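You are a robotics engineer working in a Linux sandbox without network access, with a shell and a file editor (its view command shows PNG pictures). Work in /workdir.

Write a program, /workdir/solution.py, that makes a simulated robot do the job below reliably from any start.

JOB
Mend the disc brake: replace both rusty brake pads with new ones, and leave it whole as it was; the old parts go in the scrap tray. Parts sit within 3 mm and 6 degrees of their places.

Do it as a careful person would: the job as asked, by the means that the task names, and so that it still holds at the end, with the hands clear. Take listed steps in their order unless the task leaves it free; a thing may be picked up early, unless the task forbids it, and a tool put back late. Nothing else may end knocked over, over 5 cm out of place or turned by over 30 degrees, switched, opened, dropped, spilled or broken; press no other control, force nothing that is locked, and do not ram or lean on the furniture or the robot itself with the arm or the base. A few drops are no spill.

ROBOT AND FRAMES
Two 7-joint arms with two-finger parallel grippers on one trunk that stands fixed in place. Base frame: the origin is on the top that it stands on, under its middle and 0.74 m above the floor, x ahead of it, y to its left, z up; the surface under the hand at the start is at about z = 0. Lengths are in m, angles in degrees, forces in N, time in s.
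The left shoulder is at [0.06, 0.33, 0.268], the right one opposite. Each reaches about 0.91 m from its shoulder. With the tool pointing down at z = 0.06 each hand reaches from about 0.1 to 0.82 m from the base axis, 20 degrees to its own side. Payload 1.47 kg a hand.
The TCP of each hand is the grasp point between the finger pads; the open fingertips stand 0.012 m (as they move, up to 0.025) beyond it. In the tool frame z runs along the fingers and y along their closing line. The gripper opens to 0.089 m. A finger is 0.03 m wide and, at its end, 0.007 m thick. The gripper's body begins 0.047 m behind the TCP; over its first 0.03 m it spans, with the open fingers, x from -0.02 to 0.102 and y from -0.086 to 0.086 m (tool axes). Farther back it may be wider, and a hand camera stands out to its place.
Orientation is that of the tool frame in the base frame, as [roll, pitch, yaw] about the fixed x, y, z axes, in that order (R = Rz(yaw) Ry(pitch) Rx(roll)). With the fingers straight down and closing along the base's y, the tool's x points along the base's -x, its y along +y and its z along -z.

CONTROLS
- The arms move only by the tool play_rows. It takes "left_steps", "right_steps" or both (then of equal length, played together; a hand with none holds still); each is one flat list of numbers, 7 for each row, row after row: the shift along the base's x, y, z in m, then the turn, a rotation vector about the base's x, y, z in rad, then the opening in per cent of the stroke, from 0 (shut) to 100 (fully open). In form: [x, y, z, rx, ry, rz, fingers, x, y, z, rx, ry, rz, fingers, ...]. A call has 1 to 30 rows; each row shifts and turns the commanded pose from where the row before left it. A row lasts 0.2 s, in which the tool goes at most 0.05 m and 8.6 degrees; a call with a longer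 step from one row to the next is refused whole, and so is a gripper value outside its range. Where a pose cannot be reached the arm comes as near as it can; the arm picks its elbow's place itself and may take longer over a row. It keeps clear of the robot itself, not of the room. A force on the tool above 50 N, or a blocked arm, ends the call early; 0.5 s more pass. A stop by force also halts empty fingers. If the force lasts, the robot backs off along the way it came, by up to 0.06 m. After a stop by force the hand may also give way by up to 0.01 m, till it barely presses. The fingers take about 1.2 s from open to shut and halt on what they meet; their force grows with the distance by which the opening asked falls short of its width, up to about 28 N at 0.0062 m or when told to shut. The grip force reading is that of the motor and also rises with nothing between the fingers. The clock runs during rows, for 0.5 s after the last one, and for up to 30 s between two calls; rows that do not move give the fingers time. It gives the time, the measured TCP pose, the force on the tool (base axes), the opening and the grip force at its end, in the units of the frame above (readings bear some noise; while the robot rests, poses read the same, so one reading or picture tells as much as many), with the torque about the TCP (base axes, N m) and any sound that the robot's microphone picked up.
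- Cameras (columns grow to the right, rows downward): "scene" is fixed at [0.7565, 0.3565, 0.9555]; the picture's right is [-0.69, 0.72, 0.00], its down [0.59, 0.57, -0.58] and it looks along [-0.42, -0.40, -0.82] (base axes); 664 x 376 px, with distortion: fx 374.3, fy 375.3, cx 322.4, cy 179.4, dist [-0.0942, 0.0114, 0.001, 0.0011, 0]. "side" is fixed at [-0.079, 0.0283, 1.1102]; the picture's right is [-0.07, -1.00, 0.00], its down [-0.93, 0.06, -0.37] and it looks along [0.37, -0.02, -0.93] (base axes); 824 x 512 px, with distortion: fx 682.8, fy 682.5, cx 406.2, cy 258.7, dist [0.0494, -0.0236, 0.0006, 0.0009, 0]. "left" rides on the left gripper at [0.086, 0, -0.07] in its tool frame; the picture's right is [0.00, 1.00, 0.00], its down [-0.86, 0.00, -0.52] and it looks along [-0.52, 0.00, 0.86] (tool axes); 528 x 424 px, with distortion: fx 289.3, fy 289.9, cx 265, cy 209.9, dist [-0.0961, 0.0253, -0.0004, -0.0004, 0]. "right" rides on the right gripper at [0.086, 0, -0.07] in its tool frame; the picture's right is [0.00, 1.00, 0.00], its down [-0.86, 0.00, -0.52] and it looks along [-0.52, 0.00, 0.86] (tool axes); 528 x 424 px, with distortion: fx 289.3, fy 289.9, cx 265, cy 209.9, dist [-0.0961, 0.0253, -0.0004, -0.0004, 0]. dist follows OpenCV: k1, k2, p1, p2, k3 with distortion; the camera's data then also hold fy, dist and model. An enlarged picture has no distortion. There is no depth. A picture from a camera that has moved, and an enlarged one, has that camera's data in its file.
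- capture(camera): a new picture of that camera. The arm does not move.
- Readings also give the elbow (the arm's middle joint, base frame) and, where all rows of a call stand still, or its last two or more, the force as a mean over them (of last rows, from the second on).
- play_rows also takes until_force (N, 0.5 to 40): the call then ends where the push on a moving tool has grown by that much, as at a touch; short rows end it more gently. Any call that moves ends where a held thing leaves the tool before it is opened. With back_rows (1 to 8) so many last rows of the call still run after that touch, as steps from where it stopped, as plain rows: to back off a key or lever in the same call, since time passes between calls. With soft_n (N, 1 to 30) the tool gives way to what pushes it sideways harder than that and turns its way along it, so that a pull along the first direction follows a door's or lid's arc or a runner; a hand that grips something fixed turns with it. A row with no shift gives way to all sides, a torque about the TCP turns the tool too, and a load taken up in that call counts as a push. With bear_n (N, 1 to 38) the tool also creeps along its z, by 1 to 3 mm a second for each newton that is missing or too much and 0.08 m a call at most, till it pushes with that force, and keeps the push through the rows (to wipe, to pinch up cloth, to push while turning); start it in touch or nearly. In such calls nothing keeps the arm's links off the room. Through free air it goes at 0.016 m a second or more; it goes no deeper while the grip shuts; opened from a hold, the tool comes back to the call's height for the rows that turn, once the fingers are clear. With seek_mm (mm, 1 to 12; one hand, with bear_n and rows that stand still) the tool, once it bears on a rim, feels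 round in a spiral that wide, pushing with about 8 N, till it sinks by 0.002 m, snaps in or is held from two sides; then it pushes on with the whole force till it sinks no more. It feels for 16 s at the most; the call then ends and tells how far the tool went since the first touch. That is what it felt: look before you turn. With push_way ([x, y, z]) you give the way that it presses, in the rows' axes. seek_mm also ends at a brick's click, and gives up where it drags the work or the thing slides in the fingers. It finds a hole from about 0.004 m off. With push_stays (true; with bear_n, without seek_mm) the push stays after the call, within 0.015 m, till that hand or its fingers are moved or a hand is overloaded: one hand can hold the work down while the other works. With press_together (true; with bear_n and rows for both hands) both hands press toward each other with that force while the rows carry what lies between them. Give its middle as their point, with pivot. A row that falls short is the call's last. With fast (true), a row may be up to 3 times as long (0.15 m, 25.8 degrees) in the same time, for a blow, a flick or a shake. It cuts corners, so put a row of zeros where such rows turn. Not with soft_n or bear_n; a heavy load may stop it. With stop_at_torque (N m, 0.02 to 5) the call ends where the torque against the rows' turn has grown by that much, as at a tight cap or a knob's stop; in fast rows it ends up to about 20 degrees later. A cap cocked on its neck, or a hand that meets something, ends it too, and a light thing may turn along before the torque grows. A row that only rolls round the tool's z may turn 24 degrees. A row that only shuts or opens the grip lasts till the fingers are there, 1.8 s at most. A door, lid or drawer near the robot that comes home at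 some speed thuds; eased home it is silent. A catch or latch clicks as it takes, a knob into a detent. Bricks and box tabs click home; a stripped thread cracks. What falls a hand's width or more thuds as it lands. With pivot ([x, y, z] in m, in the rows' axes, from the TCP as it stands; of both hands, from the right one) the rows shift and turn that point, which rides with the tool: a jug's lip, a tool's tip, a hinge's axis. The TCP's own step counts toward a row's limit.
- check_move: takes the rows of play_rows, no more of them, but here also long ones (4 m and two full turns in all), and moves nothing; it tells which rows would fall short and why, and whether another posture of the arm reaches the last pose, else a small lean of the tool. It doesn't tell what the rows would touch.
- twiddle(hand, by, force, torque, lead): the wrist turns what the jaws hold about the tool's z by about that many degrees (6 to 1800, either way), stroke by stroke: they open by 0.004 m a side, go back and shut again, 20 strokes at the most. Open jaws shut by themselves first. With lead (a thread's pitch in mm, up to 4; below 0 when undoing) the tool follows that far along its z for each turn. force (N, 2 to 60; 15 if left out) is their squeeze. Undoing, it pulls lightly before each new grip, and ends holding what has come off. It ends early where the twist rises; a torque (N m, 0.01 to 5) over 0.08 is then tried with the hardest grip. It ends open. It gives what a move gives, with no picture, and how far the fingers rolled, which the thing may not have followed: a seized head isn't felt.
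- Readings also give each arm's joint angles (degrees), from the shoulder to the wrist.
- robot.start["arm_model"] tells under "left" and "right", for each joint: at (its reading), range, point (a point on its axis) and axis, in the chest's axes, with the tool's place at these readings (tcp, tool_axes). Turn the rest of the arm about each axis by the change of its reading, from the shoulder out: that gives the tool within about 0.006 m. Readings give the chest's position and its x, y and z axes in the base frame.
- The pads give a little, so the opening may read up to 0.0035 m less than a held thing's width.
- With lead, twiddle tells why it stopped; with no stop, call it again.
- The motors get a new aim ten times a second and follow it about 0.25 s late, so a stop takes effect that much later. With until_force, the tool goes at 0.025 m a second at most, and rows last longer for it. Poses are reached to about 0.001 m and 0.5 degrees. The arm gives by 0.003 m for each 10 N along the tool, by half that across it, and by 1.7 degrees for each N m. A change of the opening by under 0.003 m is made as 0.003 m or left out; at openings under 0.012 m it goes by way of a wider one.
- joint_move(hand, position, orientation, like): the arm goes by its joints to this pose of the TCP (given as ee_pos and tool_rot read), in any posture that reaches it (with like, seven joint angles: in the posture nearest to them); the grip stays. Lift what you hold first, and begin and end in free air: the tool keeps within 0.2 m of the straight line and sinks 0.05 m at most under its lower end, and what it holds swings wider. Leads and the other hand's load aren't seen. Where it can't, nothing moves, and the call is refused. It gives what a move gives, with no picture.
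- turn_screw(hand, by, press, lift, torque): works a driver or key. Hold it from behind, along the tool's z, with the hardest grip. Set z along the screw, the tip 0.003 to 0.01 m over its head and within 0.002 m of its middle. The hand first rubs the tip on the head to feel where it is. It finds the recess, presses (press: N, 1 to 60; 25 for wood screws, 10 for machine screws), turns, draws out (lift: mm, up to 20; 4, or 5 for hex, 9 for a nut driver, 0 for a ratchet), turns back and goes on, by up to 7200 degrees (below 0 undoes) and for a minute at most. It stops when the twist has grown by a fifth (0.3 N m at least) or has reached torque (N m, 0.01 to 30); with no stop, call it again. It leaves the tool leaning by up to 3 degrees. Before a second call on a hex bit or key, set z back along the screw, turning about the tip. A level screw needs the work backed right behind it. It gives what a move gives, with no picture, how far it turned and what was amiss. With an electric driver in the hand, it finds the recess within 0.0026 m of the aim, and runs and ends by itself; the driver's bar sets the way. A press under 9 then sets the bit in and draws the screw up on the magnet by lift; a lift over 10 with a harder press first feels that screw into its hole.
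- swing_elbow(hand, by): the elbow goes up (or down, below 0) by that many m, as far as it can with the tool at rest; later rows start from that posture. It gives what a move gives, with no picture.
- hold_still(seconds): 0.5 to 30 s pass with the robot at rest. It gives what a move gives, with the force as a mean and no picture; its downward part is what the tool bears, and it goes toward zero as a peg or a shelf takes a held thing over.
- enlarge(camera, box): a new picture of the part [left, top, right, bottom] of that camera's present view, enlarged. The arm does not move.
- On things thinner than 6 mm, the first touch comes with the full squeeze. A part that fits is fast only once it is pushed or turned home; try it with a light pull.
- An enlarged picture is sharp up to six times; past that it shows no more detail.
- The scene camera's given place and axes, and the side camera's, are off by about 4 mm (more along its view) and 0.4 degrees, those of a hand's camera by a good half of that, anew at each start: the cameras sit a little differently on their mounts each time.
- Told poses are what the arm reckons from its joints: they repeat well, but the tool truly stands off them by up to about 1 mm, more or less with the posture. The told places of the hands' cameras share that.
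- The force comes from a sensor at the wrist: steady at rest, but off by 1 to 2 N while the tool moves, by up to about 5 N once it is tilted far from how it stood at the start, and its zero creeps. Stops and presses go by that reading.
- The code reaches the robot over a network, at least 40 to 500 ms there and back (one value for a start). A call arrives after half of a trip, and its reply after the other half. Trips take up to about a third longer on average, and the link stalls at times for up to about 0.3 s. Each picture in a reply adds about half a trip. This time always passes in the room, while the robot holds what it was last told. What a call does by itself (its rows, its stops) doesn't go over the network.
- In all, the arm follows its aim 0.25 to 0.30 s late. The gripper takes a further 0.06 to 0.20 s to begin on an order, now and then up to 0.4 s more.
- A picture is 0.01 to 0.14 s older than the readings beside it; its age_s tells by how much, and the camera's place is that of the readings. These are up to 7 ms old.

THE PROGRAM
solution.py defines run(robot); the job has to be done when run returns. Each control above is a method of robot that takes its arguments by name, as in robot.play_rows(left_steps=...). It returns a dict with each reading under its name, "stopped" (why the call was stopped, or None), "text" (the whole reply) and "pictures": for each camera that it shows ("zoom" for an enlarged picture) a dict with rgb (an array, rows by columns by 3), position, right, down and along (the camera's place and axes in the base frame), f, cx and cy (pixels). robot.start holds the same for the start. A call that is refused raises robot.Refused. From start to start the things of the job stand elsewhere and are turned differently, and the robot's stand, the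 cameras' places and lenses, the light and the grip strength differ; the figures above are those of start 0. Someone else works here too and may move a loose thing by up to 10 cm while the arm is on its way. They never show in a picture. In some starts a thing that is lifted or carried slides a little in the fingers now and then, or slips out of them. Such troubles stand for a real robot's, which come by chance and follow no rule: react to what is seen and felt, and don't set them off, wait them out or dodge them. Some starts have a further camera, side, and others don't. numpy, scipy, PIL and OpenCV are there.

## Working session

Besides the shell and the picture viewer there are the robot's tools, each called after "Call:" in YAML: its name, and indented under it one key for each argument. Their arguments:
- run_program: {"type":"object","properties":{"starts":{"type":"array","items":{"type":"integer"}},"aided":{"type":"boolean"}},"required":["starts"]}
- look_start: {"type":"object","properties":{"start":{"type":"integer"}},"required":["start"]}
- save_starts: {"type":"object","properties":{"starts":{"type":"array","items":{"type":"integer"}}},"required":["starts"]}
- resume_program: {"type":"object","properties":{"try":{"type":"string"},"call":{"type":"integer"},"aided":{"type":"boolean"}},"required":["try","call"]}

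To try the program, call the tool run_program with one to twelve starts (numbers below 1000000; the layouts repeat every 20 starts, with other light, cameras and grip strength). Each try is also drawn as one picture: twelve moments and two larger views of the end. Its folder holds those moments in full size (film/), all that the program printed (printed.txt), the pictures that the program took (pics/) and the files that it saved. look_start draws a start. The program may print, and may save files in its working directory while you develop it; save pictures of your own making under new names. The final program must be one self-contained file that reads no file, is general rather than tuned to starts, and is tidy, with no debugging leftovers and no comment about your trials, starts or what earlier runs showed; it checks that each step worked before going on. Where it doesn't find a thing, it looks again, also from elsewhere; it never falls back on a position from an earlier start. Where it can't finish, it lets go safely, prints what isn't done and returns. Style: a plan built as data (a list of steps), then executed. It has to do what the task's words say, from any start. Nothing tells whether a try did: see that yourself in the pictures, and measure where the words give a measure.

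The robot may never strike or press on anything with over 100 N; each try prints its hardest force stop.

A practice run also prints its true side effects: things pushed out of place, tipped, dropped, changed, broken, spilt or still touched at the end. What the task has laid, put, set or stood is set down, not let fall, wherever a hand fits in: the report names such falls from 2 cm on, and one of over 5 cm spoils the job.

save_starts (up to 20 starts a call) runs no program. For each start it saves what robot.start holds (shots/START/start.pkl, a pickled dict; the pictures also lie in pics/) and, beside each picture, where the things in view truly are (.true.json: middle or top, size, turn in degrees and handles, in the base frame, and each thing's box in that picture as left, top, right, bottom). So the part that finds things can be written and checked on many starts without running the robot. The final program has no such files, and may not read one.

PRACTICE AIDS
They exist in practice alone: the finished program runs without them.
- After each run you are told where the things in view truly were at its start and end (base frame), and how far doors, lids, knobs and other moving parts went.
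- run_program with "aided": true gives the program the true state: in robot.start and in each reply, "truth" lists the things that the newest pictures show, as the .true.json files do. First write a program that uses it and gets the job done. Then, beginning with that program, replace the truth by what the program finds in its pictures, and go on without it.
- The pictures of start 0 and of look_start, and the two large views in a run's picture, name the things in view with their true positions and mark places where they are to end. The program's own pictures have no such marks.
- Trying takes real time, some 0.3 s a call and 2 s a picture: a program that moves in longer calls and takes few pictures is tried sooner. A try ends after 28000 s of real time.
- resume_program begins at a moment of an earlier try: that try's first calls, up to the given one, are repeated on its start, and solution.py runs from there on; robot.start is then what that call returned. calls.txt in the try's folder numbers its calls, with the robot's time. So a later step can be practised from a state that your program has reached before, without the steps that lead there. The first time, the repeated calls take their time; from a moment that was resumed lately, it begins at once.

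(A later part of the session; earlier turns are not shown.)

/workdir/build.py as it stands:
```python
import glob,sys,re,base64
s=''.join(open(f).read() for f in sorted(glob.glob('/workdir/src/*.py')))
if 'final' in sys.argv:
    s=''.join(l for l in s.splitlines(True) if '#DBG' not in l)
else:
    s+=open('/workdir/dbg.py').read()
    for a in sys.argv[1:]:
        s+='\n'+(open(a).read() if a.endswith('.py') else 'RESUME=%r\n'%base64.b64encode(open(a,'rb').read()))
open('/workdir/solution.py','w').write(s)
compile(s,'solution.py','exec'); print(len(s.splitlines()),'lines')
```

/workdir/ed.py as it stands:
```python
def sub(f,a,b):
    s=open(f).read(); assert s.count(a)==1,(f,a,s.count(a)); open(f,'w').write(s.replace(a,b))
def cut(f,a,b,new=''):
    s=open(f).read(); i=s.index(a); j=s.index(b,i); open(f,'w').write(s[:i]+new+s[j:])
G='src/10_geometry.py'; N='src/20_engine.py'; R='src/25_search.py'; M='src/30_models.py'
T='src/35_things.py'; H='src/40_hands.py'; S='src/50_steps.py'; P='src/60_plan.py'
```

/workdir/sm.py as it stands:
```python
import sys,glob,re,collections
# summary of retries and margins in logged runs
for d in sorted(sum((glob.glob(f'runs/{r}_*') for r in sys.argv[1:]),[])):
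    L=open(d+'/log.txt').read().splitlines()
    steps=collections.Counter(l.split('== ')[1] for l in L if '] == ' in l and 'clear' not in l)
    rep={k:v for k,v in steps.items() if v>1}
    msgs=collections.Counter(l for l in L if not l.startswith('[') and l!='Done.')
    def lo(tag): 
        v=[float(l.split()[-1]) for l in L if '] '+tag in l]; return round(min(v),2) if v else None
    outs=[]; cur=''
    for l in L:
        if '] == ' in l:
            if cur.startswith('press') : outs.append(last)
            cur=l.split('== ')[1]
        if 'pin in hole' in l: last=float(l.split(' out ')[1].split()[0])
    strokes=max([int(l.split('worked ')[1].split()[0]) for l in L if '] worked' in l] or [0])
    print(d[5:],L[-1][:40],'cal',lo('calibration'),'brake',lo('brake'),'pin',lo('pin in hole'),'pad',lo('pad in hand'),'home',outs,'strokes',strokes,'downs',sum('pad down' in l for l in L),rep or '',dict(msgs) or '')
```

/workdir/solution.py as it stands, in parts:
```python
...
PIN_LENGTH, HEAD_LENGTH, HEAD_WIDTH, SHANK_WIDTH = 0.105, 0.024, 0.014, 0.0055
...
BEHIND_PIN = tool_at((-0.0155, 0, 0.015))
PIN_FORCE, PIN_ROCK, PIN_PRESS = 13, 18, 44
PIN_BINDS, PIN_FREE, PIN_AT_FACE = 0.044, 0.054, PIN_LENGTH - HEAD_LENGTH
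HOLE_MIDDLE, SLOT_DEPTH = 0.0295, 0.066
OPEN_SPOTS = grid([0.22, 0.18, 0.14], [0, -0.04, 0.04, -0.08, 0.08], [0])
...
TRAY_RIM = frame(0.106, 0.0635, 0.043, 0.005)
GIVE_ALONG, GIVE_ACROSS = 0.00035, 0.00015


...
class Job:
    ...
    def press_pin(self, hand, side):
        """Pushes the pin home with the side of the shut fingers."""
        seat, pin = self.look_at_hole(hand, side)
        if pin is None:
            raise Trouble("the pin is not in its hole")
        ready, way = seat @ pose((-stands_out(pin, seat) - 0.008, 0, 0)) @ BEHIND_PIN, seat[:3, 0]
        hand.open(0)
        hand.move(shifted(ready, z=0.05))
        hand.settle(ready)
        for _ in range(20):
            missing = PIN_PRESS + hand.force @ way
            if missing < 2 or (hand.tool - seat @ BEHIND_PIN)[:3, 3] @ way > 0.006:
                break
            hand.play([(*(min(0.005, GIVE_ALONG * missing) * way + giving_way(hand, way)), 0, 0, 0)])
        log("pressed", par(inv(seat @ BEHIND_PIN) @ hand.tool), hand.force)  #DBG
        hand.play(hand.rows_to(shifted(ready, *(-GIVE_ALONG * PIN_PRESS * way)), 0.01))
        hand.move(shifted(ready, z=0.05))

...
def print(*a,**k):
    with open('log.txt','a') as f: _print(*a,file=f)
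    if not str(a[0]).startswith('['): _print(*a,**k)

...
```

Call:
run_program:
  starts: [81,82,86,87,94,95,98,99,70,74,75,67]
  aided: true

```text
start 81: the program ran to its end; ended at 894 s after 499 calls; force stops 0; side effects: none; picture: runs/049_start81/film.png
truly, at the start (base frame, m): new brake pad middle [0.194, 0.218, 0.067], turned -54.0 degrees; new brake pad middle [0.248, 0.256, 0.067], turned 126.0 degrees; retaining pin middle [0.378, 0.103, 0.15], turned -90.0 degrees; retaining pin middle [0.378, 0.047, 0.15], turned -90.0 degrees; rusty brake pad middle [0.372, 0.075, 0.153], turned -90.0 degrees; rusty brake pad middle [0.408, 0.075, 0.153], turned 90.0 degrees; scrap tray inside top [0.496, -0.245, 0.004], turned -107.0 degrees; pad holder middle [0.215, 0.233, 0.014], turned -54.0 degrees
truly, at the end (base frame, m): new brake pad middle [0.409, 0.075, 0.153], turned 90.0 degrees; new brake pad middle [0.372, 0.076, 0.153], turned -90.0 degrees; retaining pin middle [0.378, 0.103, 0.15], turned -90.0 degrees; retaining pin middle [0.378, 0.047, 0.15], turned -90.0 degrees; rusty brake pad middle [0.489, -0.269, 0.012], turned 163.0 degrees; rusty brake pad middle [0.506, -0.213, 0.026], turned -17.0 degrees; scrap tray inside top [0.496, -0.245, 0.004], turned -107.0 degrees
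fit the second new pad: a new pad slipped out of the fingers
Done.

start 82: the program ran to its end; ended at 793 s after 530 calls; force stops 0; side effects: none; picture: runs/049_start82/film.png
truly, at the start (base frame, m): new brake pad middle [0.329, 0.284, 0.067], turned -77.0 degrees; new brake pad middle [0.393, 0.299, 0.067], turned 103.0 degrees; retaining pin middle [0.378, 0.053, 0.15], turned -90.0 degrees; retaining pin middle [0.378, -0.003, 0.15], turned -90.0 degrees; rusty brake pad middle [0.372, 0.025, 0.153], turned -90.0 degrees; rusty brake pad middle [0.408, 0.025, 0.153], turned 90.0 degrees; scrap tray inside top [0.48, -0.287, 0.004], turned -94.0 degrees; pad holder middle [0.354, 0.29, 0.014], turned -77.0 degrees; pin dish middle [0.27, -0.24, 0.006], turned -90.0 degrees; scrap tray middle [0.48, -0.287, 0.023], turned -94.0 degrees; leaflet middle [0.593, 0.419, 0.133], turned -88.0 degrees
truly, at the end (base frame, m): new brake pad middle [0.372, 0.026, 0.153], turned -90.0 degrees; new brake pad middle [0.409, 0.025, 0.153], turned 90.0 degrees; retaining pin middle [0.378, 0.053, 0.15], turned -90.0 degrees; retaining pin middle [0.378, -0.003, 0.15], turned -90.0 degrees; rusty brake pad middle [0.477, -0.311, 0.012], turned 176.0 degrees; rusty brake pad middle [0.481, -0.253, 0.026], turned -4.0 degrees; scrap tray inside top [0.48, -0.287, 0.004], turned -94.0 degrees; pad holder middle [0.354, 0.29, 0.014], turned -77.0 degrees
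fit the first new pad: a new pad slipped out of the fingers
fit the first new pad: a new pad slipped out of the fingers
Done.

start 86: the program ran to its end; ended at 668 s after 467 calls; force stops 0; side effects: none; picture: runs/049_start86/film.png
truly, at the start (base frame, m): new brake pad middle [0.174, 0.239, 0.067], turned -75.0 degrees; new brake pad middle [0.238, 0.256, 0.067], turned 105.0 degrees; retaining pin middle [0.328, 0.003, 0.15], turned -90.0 degrees; retaining pin middle [0.328, -0.053, 0.15], turned -90.0 degrees; rusty brake pad middle [0.322, -0.025, 0.153], turned -90.0 degrees; rusty brake pad middle [0.358, -0.025, 0.153], turned 90.0 degrees; scrap tray inside top [0.438, -0.355, 0.004], turned -74.0 degrees; pin dish middle [0.22, -0.29, 0.006], turned -90.0 degrees; scrap tray middle [0.438, -0.355, 0.023], turned -74.0 degrees; leaflet middle [0.563, 0.306, 0.133], turned -78.0 degrees
truly, at the end (base frame, m): new brake pad middle [0.359, -0.025, 0.153], turned 90.0 degrees; new brake pad middle [0.322, -0.026, 0.153], turned -90.0 degrees; retaining pin middle [0.328, 0.003, 0.15], turned -90.0 degrees; retaining pin middle [0.328, -0.053, 0.15], turned -90.0 degrees; rusty brake pad middle [0.443, -0.379, 0.012], turned -165.0 degrees; rusty brake pad middle [0.429, -0.323, 0.026], turned 16.0 degrees; scrap tray inside top [0.438, -0.355, 0.004], turned -74.0 degrees
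scrap the near rusty pad: a rusty pad slipped out of the fingers
Done.

start 87: the program ran to its end; ended at 634 s after 438 calls; force stops 0; side effects: none; picture: runs/049_start87/film.png
truly, at the start (base frame, m): new brake pad middle [0.218, 0.186, 0.067], turned -55.0 degrees; new brake pad middle [0.272, 0.224, 0.067], turned 125.0 degrees; retaining pin middle [0.378, -0.047, 0.15], turned -90.0 degrees; retaining pin middle [0.378, -0.103, 0.15], turned -90.0 degrees; rusty brake pad middle [0.372, -0.075, 0.153], turned -90.0 degrees; rusty brake pad middle [0.408, -0.075, 0.153], turned 90.0 degrees; scrap tray inside top [0.44, -0.349, 0.004], turned -89.0 degrees; leaflet middle [0.568, 0.242, 0.133], turned -78.0 degrees; pad holder middle [0.239, 0.201, 0.014], turned -55.0 degrees; pin dish middle [0.27, -0.34, 0.006], turned -90.0 degrees; scrap tray middle [0.44, -0.349, 0.023], turned -89.0 degrees
truly, at the end (base frame, m): new brake pad middle [0.408, -0.075, 0.153], turned 90.0 degrees; new brake pad middle [0.372, -0.075, 0.153], turned -90.0 degrees; retaining pin middle [0.378, -0.047, 0.15], turned -90.0 degrees; retaining pin middle [0.378, -0.103, 0.15], turned -90.0 degrees; rusty brake pad middle [0.44, -0.373, 0.012], turned -179.0 degrees; rusty brake pad middle [0.44, -0.315, 0.026], turned 1.0 degrees; scrap tray inside top [0.44, -0.349, 0.004], turned -89.0 degrees; pin dish middle [0.27, -0.34, 0.006], turned -90.0 degrees
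scrap the far rusty pad: a rusty pad slipped out of the fingers
Done.

start 94: the program ran to its end; ended at 1039 s after 645 calls; force stops 0; side effects: none; picture: runs/049_start94/film.png
truly, at the start (base frame, m): new brake pad middle [0.28, 0.275, 0.067], turned -105.0 degrees; new brake pad middle [0.343, 0.257, 0.067], turned 75.0 degrees; retaining pin middle [0.378, 0.053, 0.15], turned -90.0 degrees; retaining pin middle [0.378, -0.003, 0.15], turned -90.0 degrees; rusty brake pad middle [0.372, 0.025, 0.153], turned -90.0 degrees; rusty brake pad middle [0.408, 0.025, 0.153], turned 90.0 degrees; scrap tray inside top [0.433, -0.277, 0.004], turned -107.0 degrees; pad holder middle [0.305, 0.268, 0.014], turned -105.0 degrees; scrap tray middle [0.433, -0.277, 0.023], turned -107.0 degrees; pin dish middle [0.27, -0.24, 0.006], turned -90.0 degrees
truly, at the end (base frame, m): new brake pad middle [0.408, 0.025, 0.153], turned 90.0 degrees; new brake pad middle [0.372, 0.026, 0.153], turned -90.0 degrees; retaining pin middle [0.378, 0.053, 0.15], turned -90.0 degrees; retaining pin middle [0.378, -0.003, 0.15], turned -90.0 degrees; rusty brake pad middle [0.426, -0.301, 0.012], turned 163.0 degrees; rusty brake pad middle [0.44, -0.251, 0.017], turned 164.0 degrees; scrap tray inside top [0.433, -0.277, 0.004], turned -107.0 degrees
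scrap the far rusty pad: a rusty pad does not sit well in the fingers
fit the second new pad: a new pad slipped out of the fingers
Done.

start 95: the program ran to its end; ended at 804 s after 499 calls; force stops 0; side effects: none; picture: runs/049_start95/film.png
truly, at the start (base frame, m): new brake pad middle [0.262, 0.361, 0.067], turned -121.0 degrees; new brake pad middle [0.318, 0.327, 0.067], turned 59.0 degrees; retaining pin middle [0.328, 0.103, 0.15], turned -90.0 degrees; retaining pin middle [0.328, 0.047, 0.15], turned -90.0 degrees; rusty brake pad middle [0.322, 0.075, 0.153], turned -90.0 degrees; rusty brake pad middle [0.358, 0.075, 0.153], turned 90.0 degrees; scrap tray inside top [0.506, -0.093, 0.004], turned -89.0 degrees; scrap tray middle [0.506, -0.093, 0.023], turned -89.0 degrees; pad holder middle [0.284, 0.348, 0.014], turned -121.0 degrees
truly, at the end (base frame, m): new brake pad middle [0.358, 0.075, 0.153], turned 90.0 degrees; new brake pad middle [0.322, 0.074, 0.153], turned -90.0 degrees; retaining pin middle [0.328, 0.103, 0.15], turned -90.0 degrees; retaining pin middle [0.328, 0.047, 0.15], turned -90.0 degrees; rusty brake pad middle [0.513, -0.138, 0.012], turned 8.0 degrees; rusty brake pad middle [0.504, -0.073, 0.024], turned 8.0 degrees; scrap tray inside top [0.509, -0.106, 0.004], turned -82.0 degrees; pad holder middle [0.284, 0.348, 0.014], turned -121.0 degrees
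scrap the near rusty pad: a rusty pad slipped out of the fingers
Done.

start 98: the program ran to its end; ended at 937 s after 524 calls; force stops 0; side effects: bp old1 was dropped, not set down; picture: runs/049_start98/film.png
truly, at the start (base frame, m): new brake pad middle [0.191, 0.18, 0.067], turned -53.0 degrees; new brake pad middle [0.243, 0.22, 0.067], turned 127.0 degrees; retaining pin middle [0.378, 0.053, 0.15], turned -90.0 degrees; retaining pin middle [0.378, -0.003, 0.15], turned -90.0 degrees; rusty brake pad middle [0.372, 0.025, 0.153], turned -90.0 degrees; rusty brake pad middle [0.408, 0.025, 0.153], turned 90.0 degrees; scrap tray inside top [0.506, -0.278, 0.004], turned -66.0 degrees; pin dish middle [0.27, -0.24, 0.006], turned -90.0 degrees; scrap tray middle [0.506, -0.278, 0.023], turned -66.0 degrees; pad holder middle [0.211, 0.196, 0.014], turned -53.0 degrees
truly, at the end (base frame, m): new brake pad middle [0.408, 0.024, 0.153], turned 90.0 degrees; new brake pad middle [0.372, 0.025, 0.153], turned -90.0 degrees; retaining pin middle [0.378, 0.053, 0.15], turned -90.0 degrees; retaining pin middle [0.378, -0.003, 0.15], turned -90.0 degrees; rusty brake pad middle [0.519, -0.305, 0.009], turned -152.0 degrees; rusty brake pad middle [0.508, -0.347, 0.039], turned -26.0 degrees; scrap tray inside top [0.506, -0.278, 0.004], turned -66.0 degrees
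scrap the far rusty pad: a rusty pad slipped out of the fingers
scrap the far rusty pad: a rusty pad was not found
Done.

start 99: the program ran to its end; ended at 922 s after 550 calls; force stops 0; side effects: none; picture: runs/049_start99/film.png
truly, at the start (base frame, m): new brake pad middle [0.245, 0.284, 0.067], turned -109.0 degrees; new brake pad middle [0.307, 0.263, 0.067], turned 71.0 degrees; retaining pin middle [0.378, 0.053, 0.15], turned -90.0 degrees; retaining pin middle [0.378, -0.003, 0.15], turned -90.0 degrees; rusty brake pad middle [0.372, 0.025, 0.153], turned -90.0 degrees; rusty brake pad middle [0.408, 0.025, 0.153], turned 90.0 degrees; scrap tray inside top [0.508, -0.284, 0.004], turned -61.0 degrees; leaflet middle [0.612, 0.258, 0.133], turned -94.0 degrees; pin dish middle [0.27, -0.24, 0.006], turned -90.0 degrees; scrap tray middle [0.508, -0.284, 0.023], turned -61.0 degrees; pad holder middle [0.269, 0.275, 0.014], turned -109.0 degrees
truly, at the end (base frame, m): new brake pad middle [0.408, 0.024, 0.153], turned 90.0 degrees; new brake pad middle [0.372, 0.024, 0.153], turned -90.0 degrees; retaining pin middle [0.378, 0.053, 0.15], turned -90.0 degrees; retaining pin middle [0.378, -0.003, 0.15], turned -90.0 degrees; rusty brake pad middle [0.522, -0.308, 0.012], turned -151.0 degrees; rusty brake pad middle [0.491, -0.256, 0.025], turned 29.0 degrees; scrap tray inside top [0.508, -0.284, 0.004], turned -61.0 degrees; pad holder middle [0.269, 0.275, 0.014], turned -109.0 degrees
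scrap the far rusty pad: the right arm was stopped: the held thing left the tool
scrap the far rusty pad: a rusty pad slipped out of the fingers
Done.

start 70: the program ran to its end; ended at 734 s after 486 calls; force stops 0; side effects: none; picture: runs/049_start70/film.png
truly, at the start (base frame, m): new brake pad middle [0.366, 0.224, 0.067], turned -93.0 degrees; new brake pad middle [0.432, 0.221, 0.067], turned 87.0 degrees; retaining pin middle [0.378, -0.047, 0.15], turned -90.0 degrees; retaining pin middle [0.378, -0.103, 0.15], turned -90.0 degrees; rusty brake pad middle [0.372, -0.075, 0.153], turned -90.0 degrees; rusty brake pad middle [0.408, -0.075, 0.153], turned 90.0 degrees; scrap tray inside top [0.494, -0.338, 0.004], turned -83.0 degrees; pin dish middle [0.27, -0.34, 0.006], turned -90.0 degrees; scrap tray middle [0.494, -0.338, 0.023], turned -83.0 degrees; pad holder middle [0.392, 0.223, 0.014], turned -93.0 degrees
truly, at the end (base frame, m): new brake pad middle [0.408, -0.076, 0.153], turned 90.0 degrees; new brake pad middle [0.372, -0.075, 0.153], turned -90.0 degrees; retaining pin middle [0.378, -0.047, 0.15], turned -90.0 degrees; retaining pin middle [0.378, -0.103, 0.15], turned -90.0 degrees; rusty brake pad middle [0.496, -0.357, 0.012], turned -166.0 degrees; rusty brake pad middle [0.491, -0.309, 0.017], turned -172.0 degrees; scrap tray inside top [0.495, -0.338, 0.004], turned -83.0 degrees; pin dish middle [0.27, -0.34, 0.006], turned -90.0 degrees
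scrap the far rusty pad: a rusty pad slipped out of the fingers
Done.

start 74: the program ran to its end; ended at 1024 s after 607 calls; force stops 0; side effects: none; picture: runs/049_start74/film.png
truly, at the start (base frame, m): new brake pad middle [0.28, 0.275, 0.067], turned -105.0 degrees; new brake pad middle [0.343, 0.257, 0.067], turned 75.0 degrees; retaining pin middle [0.378, 0.053, 0.15], turned -90.0 degrees; retaining pin middle [0.378, -0.003, 0.15], turned -90.0 degrees; rusty brake pad middle [0.372, 0.025, 0.153], turned -90.0 degrees; rusty brake pad middle [0.408, 0.025, 0.153], turned 90.0 degrees; scrap tray inside top [0.433, -0.277, 0.004], turned -107.0 degrees; pad holder middle [0.305, 0.268, 0.014], turned -105.0 degrees
truly, at the end (base frame, m): new brake pad middle [0.408, 0.025, 0.153], turned 90.0 degrees; new brake pad middle [0.372, 0.024, 0.153], turned -90.0 degrees; retaining pin middle [0.378, 0.053, 0.15], turned -90.0 degrees; retaining pin middle [0.378, -0.003, 0.15], turned -90.0 degrees; rusty brake pad middle [0.441, -0.311, 0.012], turned 149.0 degrees; rusty brake pad middle [0.471, -0.27, 0.028], turned -31.0 degrees; scrap tray inside top [0.465, -0.295, 0.004], turned -114.0 degrees
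scrap the far rusty pad: a rusty pad slipped out of the fingers
scrap the far rusty pad: a rusty pad slipped out of the fingers
Done.

start 75: the program ran to its end; ended at 684 s after 484 calls; force stops 0; side effects: bp old1 was dropped, not set down; picture: runs/049_start75/film.png
truly, at the start (base frame, m): new brake pad middle [0.262, 0.361, 0.067], turned -121.0 degrees; new brake pad middle [0.318, 0.327, 0.067], turned 59.0 degrees; retaining pin middle [0.328, 0.103, 0.15], turned -90.0 degrees; retaining pin middle [0.328, 0.047, 0.15], turned -90.0 degrees; rusty brake pad middle [0.322, 0.075, 0.153], turned -90.0 degrees; rusty brake pad middle [0.358, 0.075, 0.153], turned 90.0 degrees; scrap tray inside top [0.506, -0.093, 0.004], turned -89.0 degrees; leaflet middle [0.587, 0.434, 0.133], turned -77.0 degrees; pad holder middle [0.284, 0.348, 0.014], turned -121.0 degrees; scrap tray middle [0.506, -0.093, 0.023], turned -89.0 degrees; brake fluid bottle middle [0.66, -0.245, 0.109], turned -98.0 degrees
truly, at the end (base frame, m): new brake pad middle [0.358, 0.074, 0.153], turned 90.0 degrees; new brake pad middle [0.322, 0.074, 0.153], turned -90.0 degrees; retaining pin middle [0.328, 0.103, 0.15], turned -90.0 degrees; retaining pin middle [0.328, 0.047, 0.15], turned -90.0 degrees; rusty brake pad middle [0.506, -0.12, 0.01], turned -178.0 degrees; rusty brake pad middle [0.488, -0.154, 0.02], turned -171.0 degrees; scrap tray inside top [0.503, -0.105, 0.004], turned -87.0 degrees; pad holder middle [0.284, 0.348, 0.014], turned -121.0 degrees
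scrap the far rusty pad: a rusty pad slipped out of the fingers
Done.

start 67: the program ran to its end; ended at 813 s after 508 calls; force stops 0; side effects: none; picture: runs/049_start67/film.png
truly, at the start (base frame, m): new brake pad middle [0.218, 0.186, 0.067], turned -55.0 degrees; new brake pad middle [0.272, 0.224, 0.067], turned 125.0 degrees; retaining pin middle [0.378, -0.047, 0.15], turned -90.0 degrees; retaining pin middle [0.378, -0.103, 0.15], turned -90.0 degrees; rusty brake pad middle [0.372, -0.075, 0.153], turned -90.0 degrees; rusty brake pad middle [0.408, -0.075, 0.153], turned 90.0 degrees; scrap tray inside top [0.44, -0.349, 0.004], turned -89.0 degrees; leaflet middle [0.568, 0.242, 0.133], turned -78.0 degrees; pad holder middle [0.239, 0.201, 0.014], turned -55.0 degrees
truly, at the end (base frame, m): new brake pad middle [0.408, -0.074, 0.153], turned 90.0 degrees; new brake pad middle [0.372, -0.074, 0.153], turned -90.0 degrees; retaining pin middle [0.378, -0.047, 0.15], turned -90.0 degrees; retaining pin middle [0.378, -0.103, 0.15], turned -90.0 degrees; rusty brake pad middle [0.44, -0.374, 0.012], turned -178.0 degrees; rusty brake pad middle [0.439, -0.313, 0.025], turned 1.0 degrees; scrap tray inside top [0.44, -0.349, 0.004], turned -89.0 degrees; pin dish middle [0.27, -0.34, 0.006], turned -90.0 degrees
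fit the second new pad: a new pad slipped out of the fingers
Done.
```

```bash
cd /workdir && python3 sm.py 049 | cut -c1-200
```

```text
049_start67 Done. cal 0.96 brake 0.99 pin 0.88 pad 0.61 home [-0.0008, -0.0011] strokes 16 downs 4 {'fit the second new pad': 2} {'fit the second new pad: a new pad slipped out of the fingers': 1}
049_start70 Done. cal 0.96 brake 0.98 pin 0.89 pad 0.74 home [-0.0008, -0.0009] strokes 13 downs 4 {'scrap the far rusty pad': 2} {'scrap the far rusty pad: a rusty pad slipped out of the fingers': 1}
049_start74 Done. cal 0.88 brake 0.93 pin 0.75 pad 0.56 home [-0.0013, -0.0008] strokes 11 downs 4 {'scrap the far rusty pad': 3} {'scrap the far rusty pad: a rusty pad slipped out of the fingers': 2}
049_start75 Done. cal 0.95 brake 0.92 pin 0.91 pad 0.92 home [-0.0013, -0.0014] strokes 16 downs 4 {'advance the left pin': 2} {'scrap the far rusty pad: a rusty pad slipped out of the fingers': 1}
049_start81 Done. cal 0.91 brake 0.98 pin 0.89 pad 0.63 home [-0.001, -0.0009] strokes 10 downs 5 {'fit the second new pad': 2} {'fit the second new pad: a new pad slipped out of the fingers': 1}
049_start82 Done. cal 0.93 brake 0.97 pin 0.84 pad 0.9 home [-0.0012, -0.0012] strokes 13 downs 4 {'fit the first new pad': 3} {'fit the first new pad: a new pad slipped out of the fingers': 2}
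049_start86 Done. cal 0.99 brake 0.97 pin 0.89 pad 0.9 home [-0.0009, -0.0009] strokes 16 downs 4 {'scrap the near rusty pad': 2} {'scrap the near rusty pad: a rusty pad slipped out of the fingers': 1
049_start87 Done. cal 0.91 brake 0.91 pin 0.78 pad 0.89 home [-0.0015, -0.0017] strokes 15 downs 4 {'scrap the far rusty pad': 2} {'scrap the far rusty pad: a rusty pad slipped out of the fingers': 1}
049_start94 Done. cal 0.94 brake 0.9 pin 0.92 pad 0.61 home [-0.0009, -0.0009] strokes 20 downs 5 {'scrap the far rusty pad': 2, 'fit the second new pad': 2, 'advance the right pin': 2} {'scrap the fa
049_start95 Done. cal 0.94 brake 0.91 pin 0.75 pad 0.87 home [-0.0013, -0.0015] strokes 12 downs 4 {'scrap the near rusty pad': 2} {'scrap the near rusty pad: a rusty pad slipped out of the fingers': 
049_start98 Done. cal 0.96 brake 0.91 pin 0.73 pad 0.92 home [-0.0008, -0.001] strokes 14 downs 4 {'scrap the far rusty pad': 2} {'scrap the far rusty pad: a rusty pad slipped out of the fingers': 1, 
049_start99 Done. cal 0.91 brake 0.91 pin 0.81 pad 0.89 home [-0.0012, -0.0013] strokes 19 downs 4 {'scrap the far rusty pad': 3, 'advance the left pin': 2, 'advance the right pin': 2} {'scrap the far
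```

```bash
cd /workdir && python3 - <<'EOF'
from ed import *
sub(S,'''        """Pushes the pin home with the side of the shut fingers."""''','''        """Pushes the pin home with the side of the shut fingers, building the force up step by step."""''')
sub(S,'''GIVE_ALONG, GIVE_ACROSS = 0.00035, 0.00015
''','''GIVE_ALONG, GIVE_ACROSS = 0.00035, 0.00015  # how far the arm gives, in m for each N
''')
sub(S,'''PIN_FORCE, PIN_ROCK, PIN_PRESS = 13, 18, 44
PIN_BINDS, PIN_FREE, PIN_AT_FACE = 0.044, 0.054, PIN_LENGTH - HEAD_LENGTH
''','''PIN_FORCE, PIN_PRESS, PIN_ROCK = 13, 44, 18  # N, N, degrees
PIN_BINDS, PIN_FREE, PIN_AT_FACE = 0.044, 0.054, PIN_LENGTH - HEAD_LENGTH  # how far the pin stands out of its seat
''')
EOF
python3 build.py final && cp solution.py final_v2.py && awk 'length>120' solution.py; grep -n -i "log(\|DBG\|par(\|truth\|open(['\"]\|pickle\|trial[s ]\|start [0-9]" solution.py; grep -n "#" solution.py; python3 -c "
import importlib.util as u; s=u.spec_from_file_location('s','/workdir/solution.py'); m=u.module_from_spec(s); import sys; sys.modules['s']=m; s.loader.exec_module(m); print([x.what for x in m.PLAN])"; grep -n "def press_pin" -A19 solution.py
```

```text
1542 lines
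212:            placement = guess @ twist(trial * scale)
315:                trial = middle @ twist(move) @ inv(middle) @ placement
15:# ---------------------------------------------------------------- geometry
71:# ---------------------------------------------------------------- pictures and model fitting
352:# ---------------------------------------------------------------- the things, in their own frames
397:# The brake: origin on the bench under the caliper, x along the pins away from their heads.
416:# A pad: origin in the middle of its plate's foot, x toward its lining, z toward its tab.
444:# A pin: origin in the middle of its head's end, x toward its tip.
459:# The tray: origin on the bench under its middle, x along it.
533:# ---------------------------------------------------------------- the parts and the ways to grip them
637:# ---------------------------------------------------------------- the hands
737:    # -- moving
839:    # -- gripping
870:    # -- looking
970:# ---------------------------------------------------------------- the job
975:PIN_FORCE, PIN_PRESS, PIN_ROCK = 13, 44, 18  # N, N, degrees
976:PIN_BINDS, PIN_FREE, PIN_AT_FACE = 0.044, 0.054, PIN_LENGTH - HEAD_LENGTH  # how far the pin stands out of its seat
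981:GIVE_ALONG, GIVE_ACROSS = 0.00035, 0.00015  # how far the arm gives, in m for each N
1033:    # -- looking
1106:    # -- checks
1132:    # -- fallen parts
1245:    # -- pins
1329:    # -- pads
1450:# ---------------------------------------------------------------- the plan
['look round on the left', 'clear the left hand', 'look round on the right', 'loosen the right pin', 'free the right pin', 'park the right pin', 'loosen the left pin', 'free the left pin', 'park the left pin', 'scrap the near rusty pad', 'scrap the far rusty pad', 'clear the right hand', 'fit the first new pad', 'fit the second new pad', 'clear the left hand', 'start the left pin', 'advance the left pin', 'press the left pin home', 'start the right pin', 'advance the right pin', 'press the right pin home', 'clear the right hand']
1312:    def press_pin(self, hand, side):
1313-        """Pushes the pin home with the side of the shut fingers, building the force up step by step."""
1314-        seat, pin = self.look_at_hole(hand, side)
1315-        if pin is None:
1316-            raise Trouble("the pin is not in its hole")
1317-        ready, way = seat @ pose((-stands_out(pin, seat) - 0.008, 0, 0)) @ BEHIND_PIN, seat[:3, 0]
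1318-        hand.open(0)
1319-        hand.move(shifted(ready, z=0.05))
1320-        hand.settle(ready)
1321-        for _ in range(20):
1322-            missing = PIN_PRESS + hand.force @ way
1323-            if missing < 2 or (hand.tool - seat @ BEHIND_PIN)[:3, 3] @ way > 0.006:
1324-                break
1325-            hand.play([(*(min(0.005, GIVE_ALONG * missing) * way + giving_way(hand, way)), 0, 0, 0)])
1326-        hand.play(hand.rows_to(shifted(ready, *(-GIVE_ALONG * PIN_PRESS * way)), 0.01))
1327-        hand.move(shifted(ready, z=0.05))
1328-
1329-    # -- pads
1330-
1331-    def pull_pad(self, hand, part, places):
```

Call:
run_program:
  starts: [30014,41015,52016,63017,74018,85019,96020,107021,218022,329023]

```text
start 30014: the program ran to its end; ended at 765 s after 448 calls; force stops 0; side effects: none; picture: runs/050_start30014/film.png
truly, at the start (base frame, m): new brake pad middle [0.28, 0.275, 0.067], turned -105.0 degrees; new brake pad middle [0.343, 0.257, 0.067], turned 75.0 degrees; retaining pin middle [0.378, 0.053, 0.15], turned -90.0 degrees; retaining pin middle [0.378, -0.003, 0.15], turned -90.0 degrees; rusty brake pad middle [0.372, 0.025, 0.153], turned -90.0 degrees; rusty brake pad middle [0.408, 0.025, 0.153], turned 90.0 degrees; scrap tray inside top [0.433, -0.277, 0.004], turned -107.0 degrees; pad holder middle [0.305, 0.268, 0.014], turned -105.0 degrees
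truly, at the end (base frame, m): new brake pad middle [0.408, 0.025, 0.153], turned 90.0 degrees; new brake pad middle [0.372, 0.025, 0.153], turned -90.0 degrees; retaining pin middle [0.378, 0.053, 0.15], turned -90.0 degrees; retaining pin middle [0.378, -0.003, 0.15], turned -90.0 degrees; rusty brake pad middle [0.425, -0.3, 0.012], turned 163.0 degrees; rusty brake pad middle [0.442, -0.246, 0.026], turned -17.0 degrees; scrap tray inside top [0.433, -0.277, 0.004], turned -107.0 degrees
Done.

start 41015: the program ran to its end; ended at 732 s after 467 calls; force stops 0; side effects: none; picture: runs/050_start41015/film.png
truly, at the start (base frame, m): new brake pad middle [0.262, 0.361, 0.067], turned -121.0 degrees; new brake pad middle [0.318, 0.327, 0.067], turned 59.0 degrees; retaining pin middle [0.328, 0.103, 0.15], turned -90.0 degrees; retaining pin middle [0.328, 0.047, 0.15], turned -90.0 degrees; rusty brake pad middle [0.322, 0.075, 0.153], turned -90.0 degrees; rusty brake pad middle [0.358, 0.075, 0.153], turned 90.0 degrees; scrap tray inside top [0.506, -0.093, 0.004], turned -89.0 degrees; leaflet middle [0.587, 0.434, 0.133], turned -77.0 degrees; pad holder middle [0.284, 0.348, 0.014], turned -121.0 degrees; scrap tray middle [0.506, -0.093, 0.023], turned -89.0 degrees
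truly, at the end (base frame, m): new brake pad middle [0.359, 0.075, 0.153], turned 90.0 degrees; new brake pad middle [0.322, 0.075, 0.153], turned -90.0 degrees; retaining pin middle [0.328, 0.103, 0.15], turned -90.0 degrees; retaining pin middle [0.328, 0.047, 0.15], turned -90.0 degrees; rusty brake pad middle [0.504, -0.118, 0.012], turned -179.0 degrees; rusty brake pad middle [0.504, -0.06, 0.026], turned 1.0 degrees; scrap tray inside top [0.506, -0.092, 0.004], turned -89.0 degrees; pad holder middle [0.284, 0.348, 0.014], turned -121.0 degrees
Done.

start 52016: the program ran to its end; ended at 712 s after 434 calls; force stops 0; side effects: none; picture: runs/050_start52016/film.png
truly, at the start (base frame, m): new brake pad middle [0.236, 0.216, 0.067], turned -119.0 degrees; new brake pad middle [0.294, 0.183, 0.067], turned 61.0 degrees; retaining pin middle [0.278, -0.047, 0.15], turned -90.0 degrees; retaining pin middle [0.278, -0.103, 0.15], turned -90.0 degrees; rusty brake pad middle [0.272, -0.075, 0.153], turned -90.0 degrees; rusty brake pad middle [0.308, -0.075, 0.153], turned 90.0 degrees; scrap tray inside top [0.427, -0.338, 0.004], turned -99.0 degrees; leaflet middle [0.501, 0.243, 0.133], turned -82.0 degrees; scrap tray middle [0.427, -0.338, 0.023], turned -99.0 degrees; pad holder middle [0.259, 0.203, 0.014], turned -119.0 degrees
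truly, at the end (base frame, m): new brake pad middle [0.308, -0.075, 0.153], turned 90.0 degrees; new brake pad middle [0.272, -0.075, 0.153], turned -90.0 degrees; retaining pin middle [0.278, -0.047, 0.15], turned -90.0 degrees; retaining pin middle [0.278, -0.103, 0.15], turned -90.0 degrees; rusty brake pad middle [0.422, -0.363, 0.012], turned 171.0 degrees; rusty brake pad middle [0.431, -0.305, 0.026], turned -9.0 degrees; scrap tray inside top [0.427, -0.338, 0.004], turned -99.0 degrees; pin dish middle [0.17, -0.34, 0.006], turned -90.0 degrees
Done.

start 63017: the program ran to its end; ended at 660 s after 435 calls; force stops 0; side effects: none; picture: runs/050_start63017/film.png
truly, at the start (base frame, m): new brake pad middle [0.177, 0.226, 0.067], turned -107.0 degrees; new brake pad middle [0.241, 0.207, 0.067], turned 73.0 degrees; retaining pin middle [0.328, 0.053, 0.15], turned -90.0 degrees; retaining pin middle [0.328, -0.003, 0.15], turned -90.0 degrees; rusty brake pad middle [0.322, 0.025, 0.153], turned -90.0 degrees; rusty brake pad middle [0.358, 0.025, 0.153], turned 90.0 degrees; scrap tray inside top [0.397, -0.289, 0.004], turned -112.0 degrees; leaflet middle [0.599, 0.271, 0.133], turned -95.0 degrees; pad holder middle [0.202, 0.219, 0.014], turned -107.0 degrees
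truly, at the end (base frame, m): new brake pad middle [0.358, 0.025, 0.153], turned 90.0 degrees; new brake pad middle [0.322, 0.025, 0.153], turned -90.0 degrees; retaining pin middle [0.328, 0.053, 0.15], turned -90.0 degrees; retaining pin middle [0.328, -0.003, 0.15], turned -90.0 degrees; rusty brake pad middle [0.387, -0.314, 0.012], turned 158.0 degrees; rusty brake pad middle [0.41, -0.258, 0.025], turned -22.0 degrees; scrap tray inside top [0.398, -0.289, 0.004], turned -112.0 degrees
Done.

start 74018: the program ran to its end; ended at 683 s after 446 calls; force stops 0; side effects: none; picture: runs/050_start74018/film.png
truly, at the start (base frame, m): new brake pad middle [0.191, 0.18, 0.067], turned -53.0 degrees; new brake pad middle [0.243, 0.22, 0.067], turned 127.0 degrees; retaining pin middle [0.378, 0.053, 0.15], turned -90.0 degrees; retaining pin middle [0.378, -0.003, 0.15], turned -90.0 degrees; rusty brake pad middle [0.372, 0.025, 0.153], turned -90.0 degrees; rusty brake pad middle [0.408, 0.025, 0.153], turned 90.0 degrees; scrap tray inside top [0.506, -0.278, 0.004], turned -66.0 degrees; pin dish middle [0.27, -0.24, 0.006], turned -90.0 degrees
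truly, at the end (base frame, m): new brake pad middle [0.408, 0.024, 0.153], turned 90.0 degrees; new brake pad middle [0.372, 0.024, 0.153], turned -90.0 degrees; retaining pin middle [0.378, 0.053, 0.15], turned -90.0 degrees; retaining pin middle [0.378, -0.003, 0.15], turned -90.0 degrees; rusty brake pad middle [0.516, -0.303, 0.012], turned -156.0 degrees; rusty brake pad middle [0.491, -0.248, 0.025], turned 24.0 degrees; scrap tray inside top [0.506, -0.278, 0.004], turned -66.0 degrees
Done.

start 85019: the program ran to its end; ended at 656 s after 413 calls; force stops 0; side effects: none; picture: runs/050_start85019/film.png
truly, at the start (base frame, m): new brake pad middle [0.245, 0.284, 0.067], turned -109.0 degrees; new brake pad middle [0.307, 0.262, 0.067], turned 71.0 degrees; retaining pin middle [0.378, 0.053, 0.15], turned -90.0 degrees; retaining pin middle [0.378, -0.003, 0.15], turned -90.0 degrees; rusty brake pad middle [0.372, 0.025, 0.153], turned -90.0 degrees; rusty brake pad middle [0.408, 0.025, 0.153], turned 90.0 degrees; scrap tray inside top [0.508, -0.285, 0.004], turned -61.0 degrees; pad holder middle [0.269, 0.275, 0.014], turned -109.0 degrees; pin dish middle [0.27, -0.24, 0.006], turned -90.0 degrees
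truly, at the end (base frame, m): new brake pad middle [0.408, 0.026, 0.153], turned 90.0 degrees; new brake pad middle [0.372, 0.025, 0.153], turned -90.0 degrees; retaining pin middle [0.378, 0.053, 0.15], turned -90.0 degrees; retaining pin middle [0.378, -0.003, 0.15], turned -89.0 degrees; rusty brake pad middle [0.519, -0.307, 0.012], turned -151.0 degrees; rusty brake pad middle [0.492, -0.257, 0.026], turned 29.0 degrees; scrap tray inside top [0.508, -0.285, 0.004], turned -61.0 degrees; pad holder middle [0.269, 0.275, 0.014], turned -109.0 degrees
Done.

start 96020: the program ran to its end; ended at 592 s after 447 calls; force stops 0; side effects: none; picture: runs/050_start96020/film.png
truly, at the start (base frame, m): new brake pad middle [0.278, 0.202, 0.067], turned -108.0 degrees; new brake pad middle [0.341, 0.181, 0.067], turned 72.0 degrees; retaining pin middle [0.378, -0.047, 0.15], turned -90.0 degrees; retaining pin middle [0.378, -0.103, 0.15], turned -90.0 degrees; rusty brake pad middle [0.372, -0.075, 0.153], turned -90.0 degrees; rusty brake pad middle [0.408, -0.075, 0.153], turned 90.0 degrees; scrap tray inside top [0.436, -0.372, 0.004], turned -95.0 degrees; pad holder middle [0.303, 0.193, 0.014], turned -108.0 degrees; leaflet middle [0.609, 0.217, 0.133], turned -74.0 degrees; pin dish middle [0.27, -0.34, 0.006], turned -90.0 degrees; scrap tray middle [0.436, -0.372, 0.023], turned -95.0 degrees
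truly, at the end (base frame, m): new brake pad middle [0.408, -0.076, 0.153], turned 90.0 degrees; new brake pad middle [0.372, -0.075, 0.153], turned -90.0 degrees; retaining pin middle [0.378, -0.047, 0.15], turned -90.0 degrees; retaining pin middle [0.378, -0.103, 0.15], turned -90.0 degrees; rusty brake pad middle [0.434, -0.396, 0.012], turned 176.0 degrees; rusty brake pad middle [0.438, -0.338, 0.026], turned -4.0 degrees; scrap tray inside top [0.436, -0.372, 0.004], turned -95.0 degrees; pin dish middle [0.27, -0.34, 0.006], turned -90.0 degrees; scrap tray middle [0.436, -0.372, 0.023], turned -95.0 degrees
Done.

start 107021: the program ran to its end; ended at 766 s after 490 calls; force stops 0; side effects: none; picture: runs/050_start107021/film.png
truly, at the start (base frame, m): new brake pad middle [0.194, 0.218, 0.067], turned -54.0 degrees; new brake pad middle [0.248, 0.256, 0.067], turned 126.0 degrees; retaining pin middle [0.378, 0.103, 0.15], turned -90.0 degrees; retaining pin middle [0.378, 0.047, 0.15], turned -90.0 degrees; rusty brake pad middle [0.372, 0.075, 0.153], turned -90.0 degrees; rusty brake pad middle [0.408, 0.075, 0.153], turned 90.0 degrees; scrap tray inside top [0.496, -0.245, 0.004], turned -107.0 degrees; brake fluid bottle middle [0.71, -0.245, 0.109], turned -98.0 degrees; scrap tray middle [0.496, -0.245, 0.023], turned -107.0 degrees; pad holder middle [0.215, 0.233, 0.014], turned -54.0 degrees
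truly, at the end (base frame, m): new brake pad middle [0.408, 0.075, 0.153], turned 90.0 degrees; new brake pad middle [0.372, 0.074, 0.153], turned -90.0 degrees; retaining pin middle [0.378, 0.103, 0.15], turned -90.0 degrees; retaining pin middle [0.378, 0.047, 0.15], turned -90.0 degrees; rusty brake pad middle [0.487, -0.269, 0.012], turned 163.0 degrees; rusty brake pad middle [0.505, -0.213, 0.026], turned -17.0 degrees; scrap tray inside top [0.496, -0.245, 0.004], turned -107.0 degrees
Done.

start 218022: the program ran to its end; ended at 587 s after 445 calls; force stops 0; side effects: none; picture: runs/050_start218022/film.png
truly, at the start (base frame, m): new brake pad middle [0.329, 0.284, 0.067], turned -77.0 degrees; new brake pad middle [0.393, 0.299, 0.067], turned 103.0 degrees; retaining pin middle [0.378, 0.053, 0.15], turned -90.0 degrees; retaining pin middle [0.378, -0.003, 0.15], turned -90.0 degrees; rusty brake pad middle [0.372, 0.025, 0.153], turned -90.0 degrees; rusty brake pad middle [0.408, 0.025, 0.153], turned 90.0 degrees; scrap tray inside top [0.48, -0.287, 0.004], turned -94.0 degrees; pad holder middle [0.354, 0.29, 0.014], turned -77.0 degrees
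truly, at the end (base frame, m): new brake pad middle [0.408, 0.025, 0.153], turned 90.0 degrees; new brake pad middle [0.372, 0.025, 0.153], turned -90.0 degrees; retaining pin middle [0.378, 0.053, 0.15], turned -90.0 degrees; retaining pin middle [0.378, -0.003, 0.15], turned -90.0 degrees; rusty brake pad middle [0.477, -0.311, 0.012], turned 176.0 degrees; rusty brake pad middle [0.481, -0.253, 0.026], turned -3.0 degrees; scrap tray inside top [0.48, -0.287, 0.004], turned -94.0 degrees
Done.

start 329023: the program ran to its end; ended at 618 s after 458 calls; force stops 0; side effects: none; picture: runs/050_start329023/film.png
truly, at the start (base frame, m): new brake pad middle [0.239, 0.283, 0.067], turned -97.0 degrees; new brake pad middle [0.305, 0.275, 0.067], turned 83.0 degrees; retaining pin middle [0.328, 0.053, 0.15], turned -90.0 degrees; retaining pin middle [0.328, -0.003, 0.15], turned -90.0 degrees; rusty brake pad middle [0.322, 0.025, 0.153], turned -90.0 degrees; rusty brake pad middle [0.358, 0.025, 0.153], turned 90.0 degrees; scrap tray inside top [0.418, -0.276, 0.004], turned -104.0 degrees; scrap tray middle [0.418, -0.276, 0.023], turned -104.0 degrees; pin dish middle [0.22, -0.24, 0.006], turned -90.0 degrees; pad holder middle [0.265, 0.28, 0.014], turned -97.0 degrees; leaflet middle [0.531, 0.385, 0.133], turned -69.0 degrees; brake fluid bottle middle [0.66, -0.295, 0.109], turned -98.0 degrees
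truly, at the end (base frame, m): new brake pad middle [0.358, 0.024, 0.153], turned 90.0 degrees; new brake pad middle [0.322, 0.026, 0.153], turned -90.0 degrees; retaining pin middle [0.328, 0.053, 0.15], turned -90.0 degrees; retaining pin middle [0.328, -0.003, 0.15], turned -90.0 degrees; rusty brake pad middle [0.411, -0.303, 0.012], turned 166.0 degrees; rusty brake pad middle [0.424, -0.245, 0.025], turned -14.0 degrees; scrap tray inside top [0.418, -0.276, 0.004], turned -104.0 degrees; leaflet middle [0.531, 0.385, 0.133], turned -69.0 degrees; pad holder middle [0.265, 0.28, 0.014], turned -97.0 degrees
Done.
```

```bash
cd /workdir && cmp solution.py final_v2.py && echo same && wc -l solution.py && python3 -m py_compile solution.py && echo compiles && grep -n -i -E "open\(|pickle|truth|debug|imwrite|np\.save|np\.load|start ?[0-9]|trial" solution.py | head -20; ls runs | tail -12; ls runs/050_start107021; for d in runs/050_*; do echo "== $d"; tail -n 4 $d/printed.txt; done
```

```text
same
1542 solution.py
compiles
211:        def misses(trial):
212:            placement = guess @ twist(trial * scale)
315:                trial = middle @ twist(move) @ inv(middle) @ placement
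316:                trial_score = self.scores(looks, trial)[0]
317:                if trial_score > score:
318:                    placement, score = trial, trial_score
841:    def open(self, width=STROKE):
848:        self.open(self.load.grip.width + self.load.grip.play)
854:        self.open(opening)
863:        self.open(0)
865:            self.open(self.width + 0.005)
887:            self.open()
892:        self.open()
1171:        hand.open(grip.width + grip.play)
1318:        hand.open(0)
049_start98
049_start99
050_start107021
050_start218022
050_start30014
050_start329023
050_start41015
050_start52016
050_start63017
050_start74018
050_start85019
050_start96020
calls.txt
film
film.png
pics
printed.txt
solution.py
== runs/050_start107021
Done.
== runs/050_start218022
Done.
== runs/050_start30014
Done.
== runs/050_start329023
Done.
== runs/050_start41015
Done.
== runs/050_start52016
Done.
== runs/050_start63017
Done.
== runs/050_start74018
Done.
== runs/050_start85019
Done.
== runs/050_start96020
Done.
```

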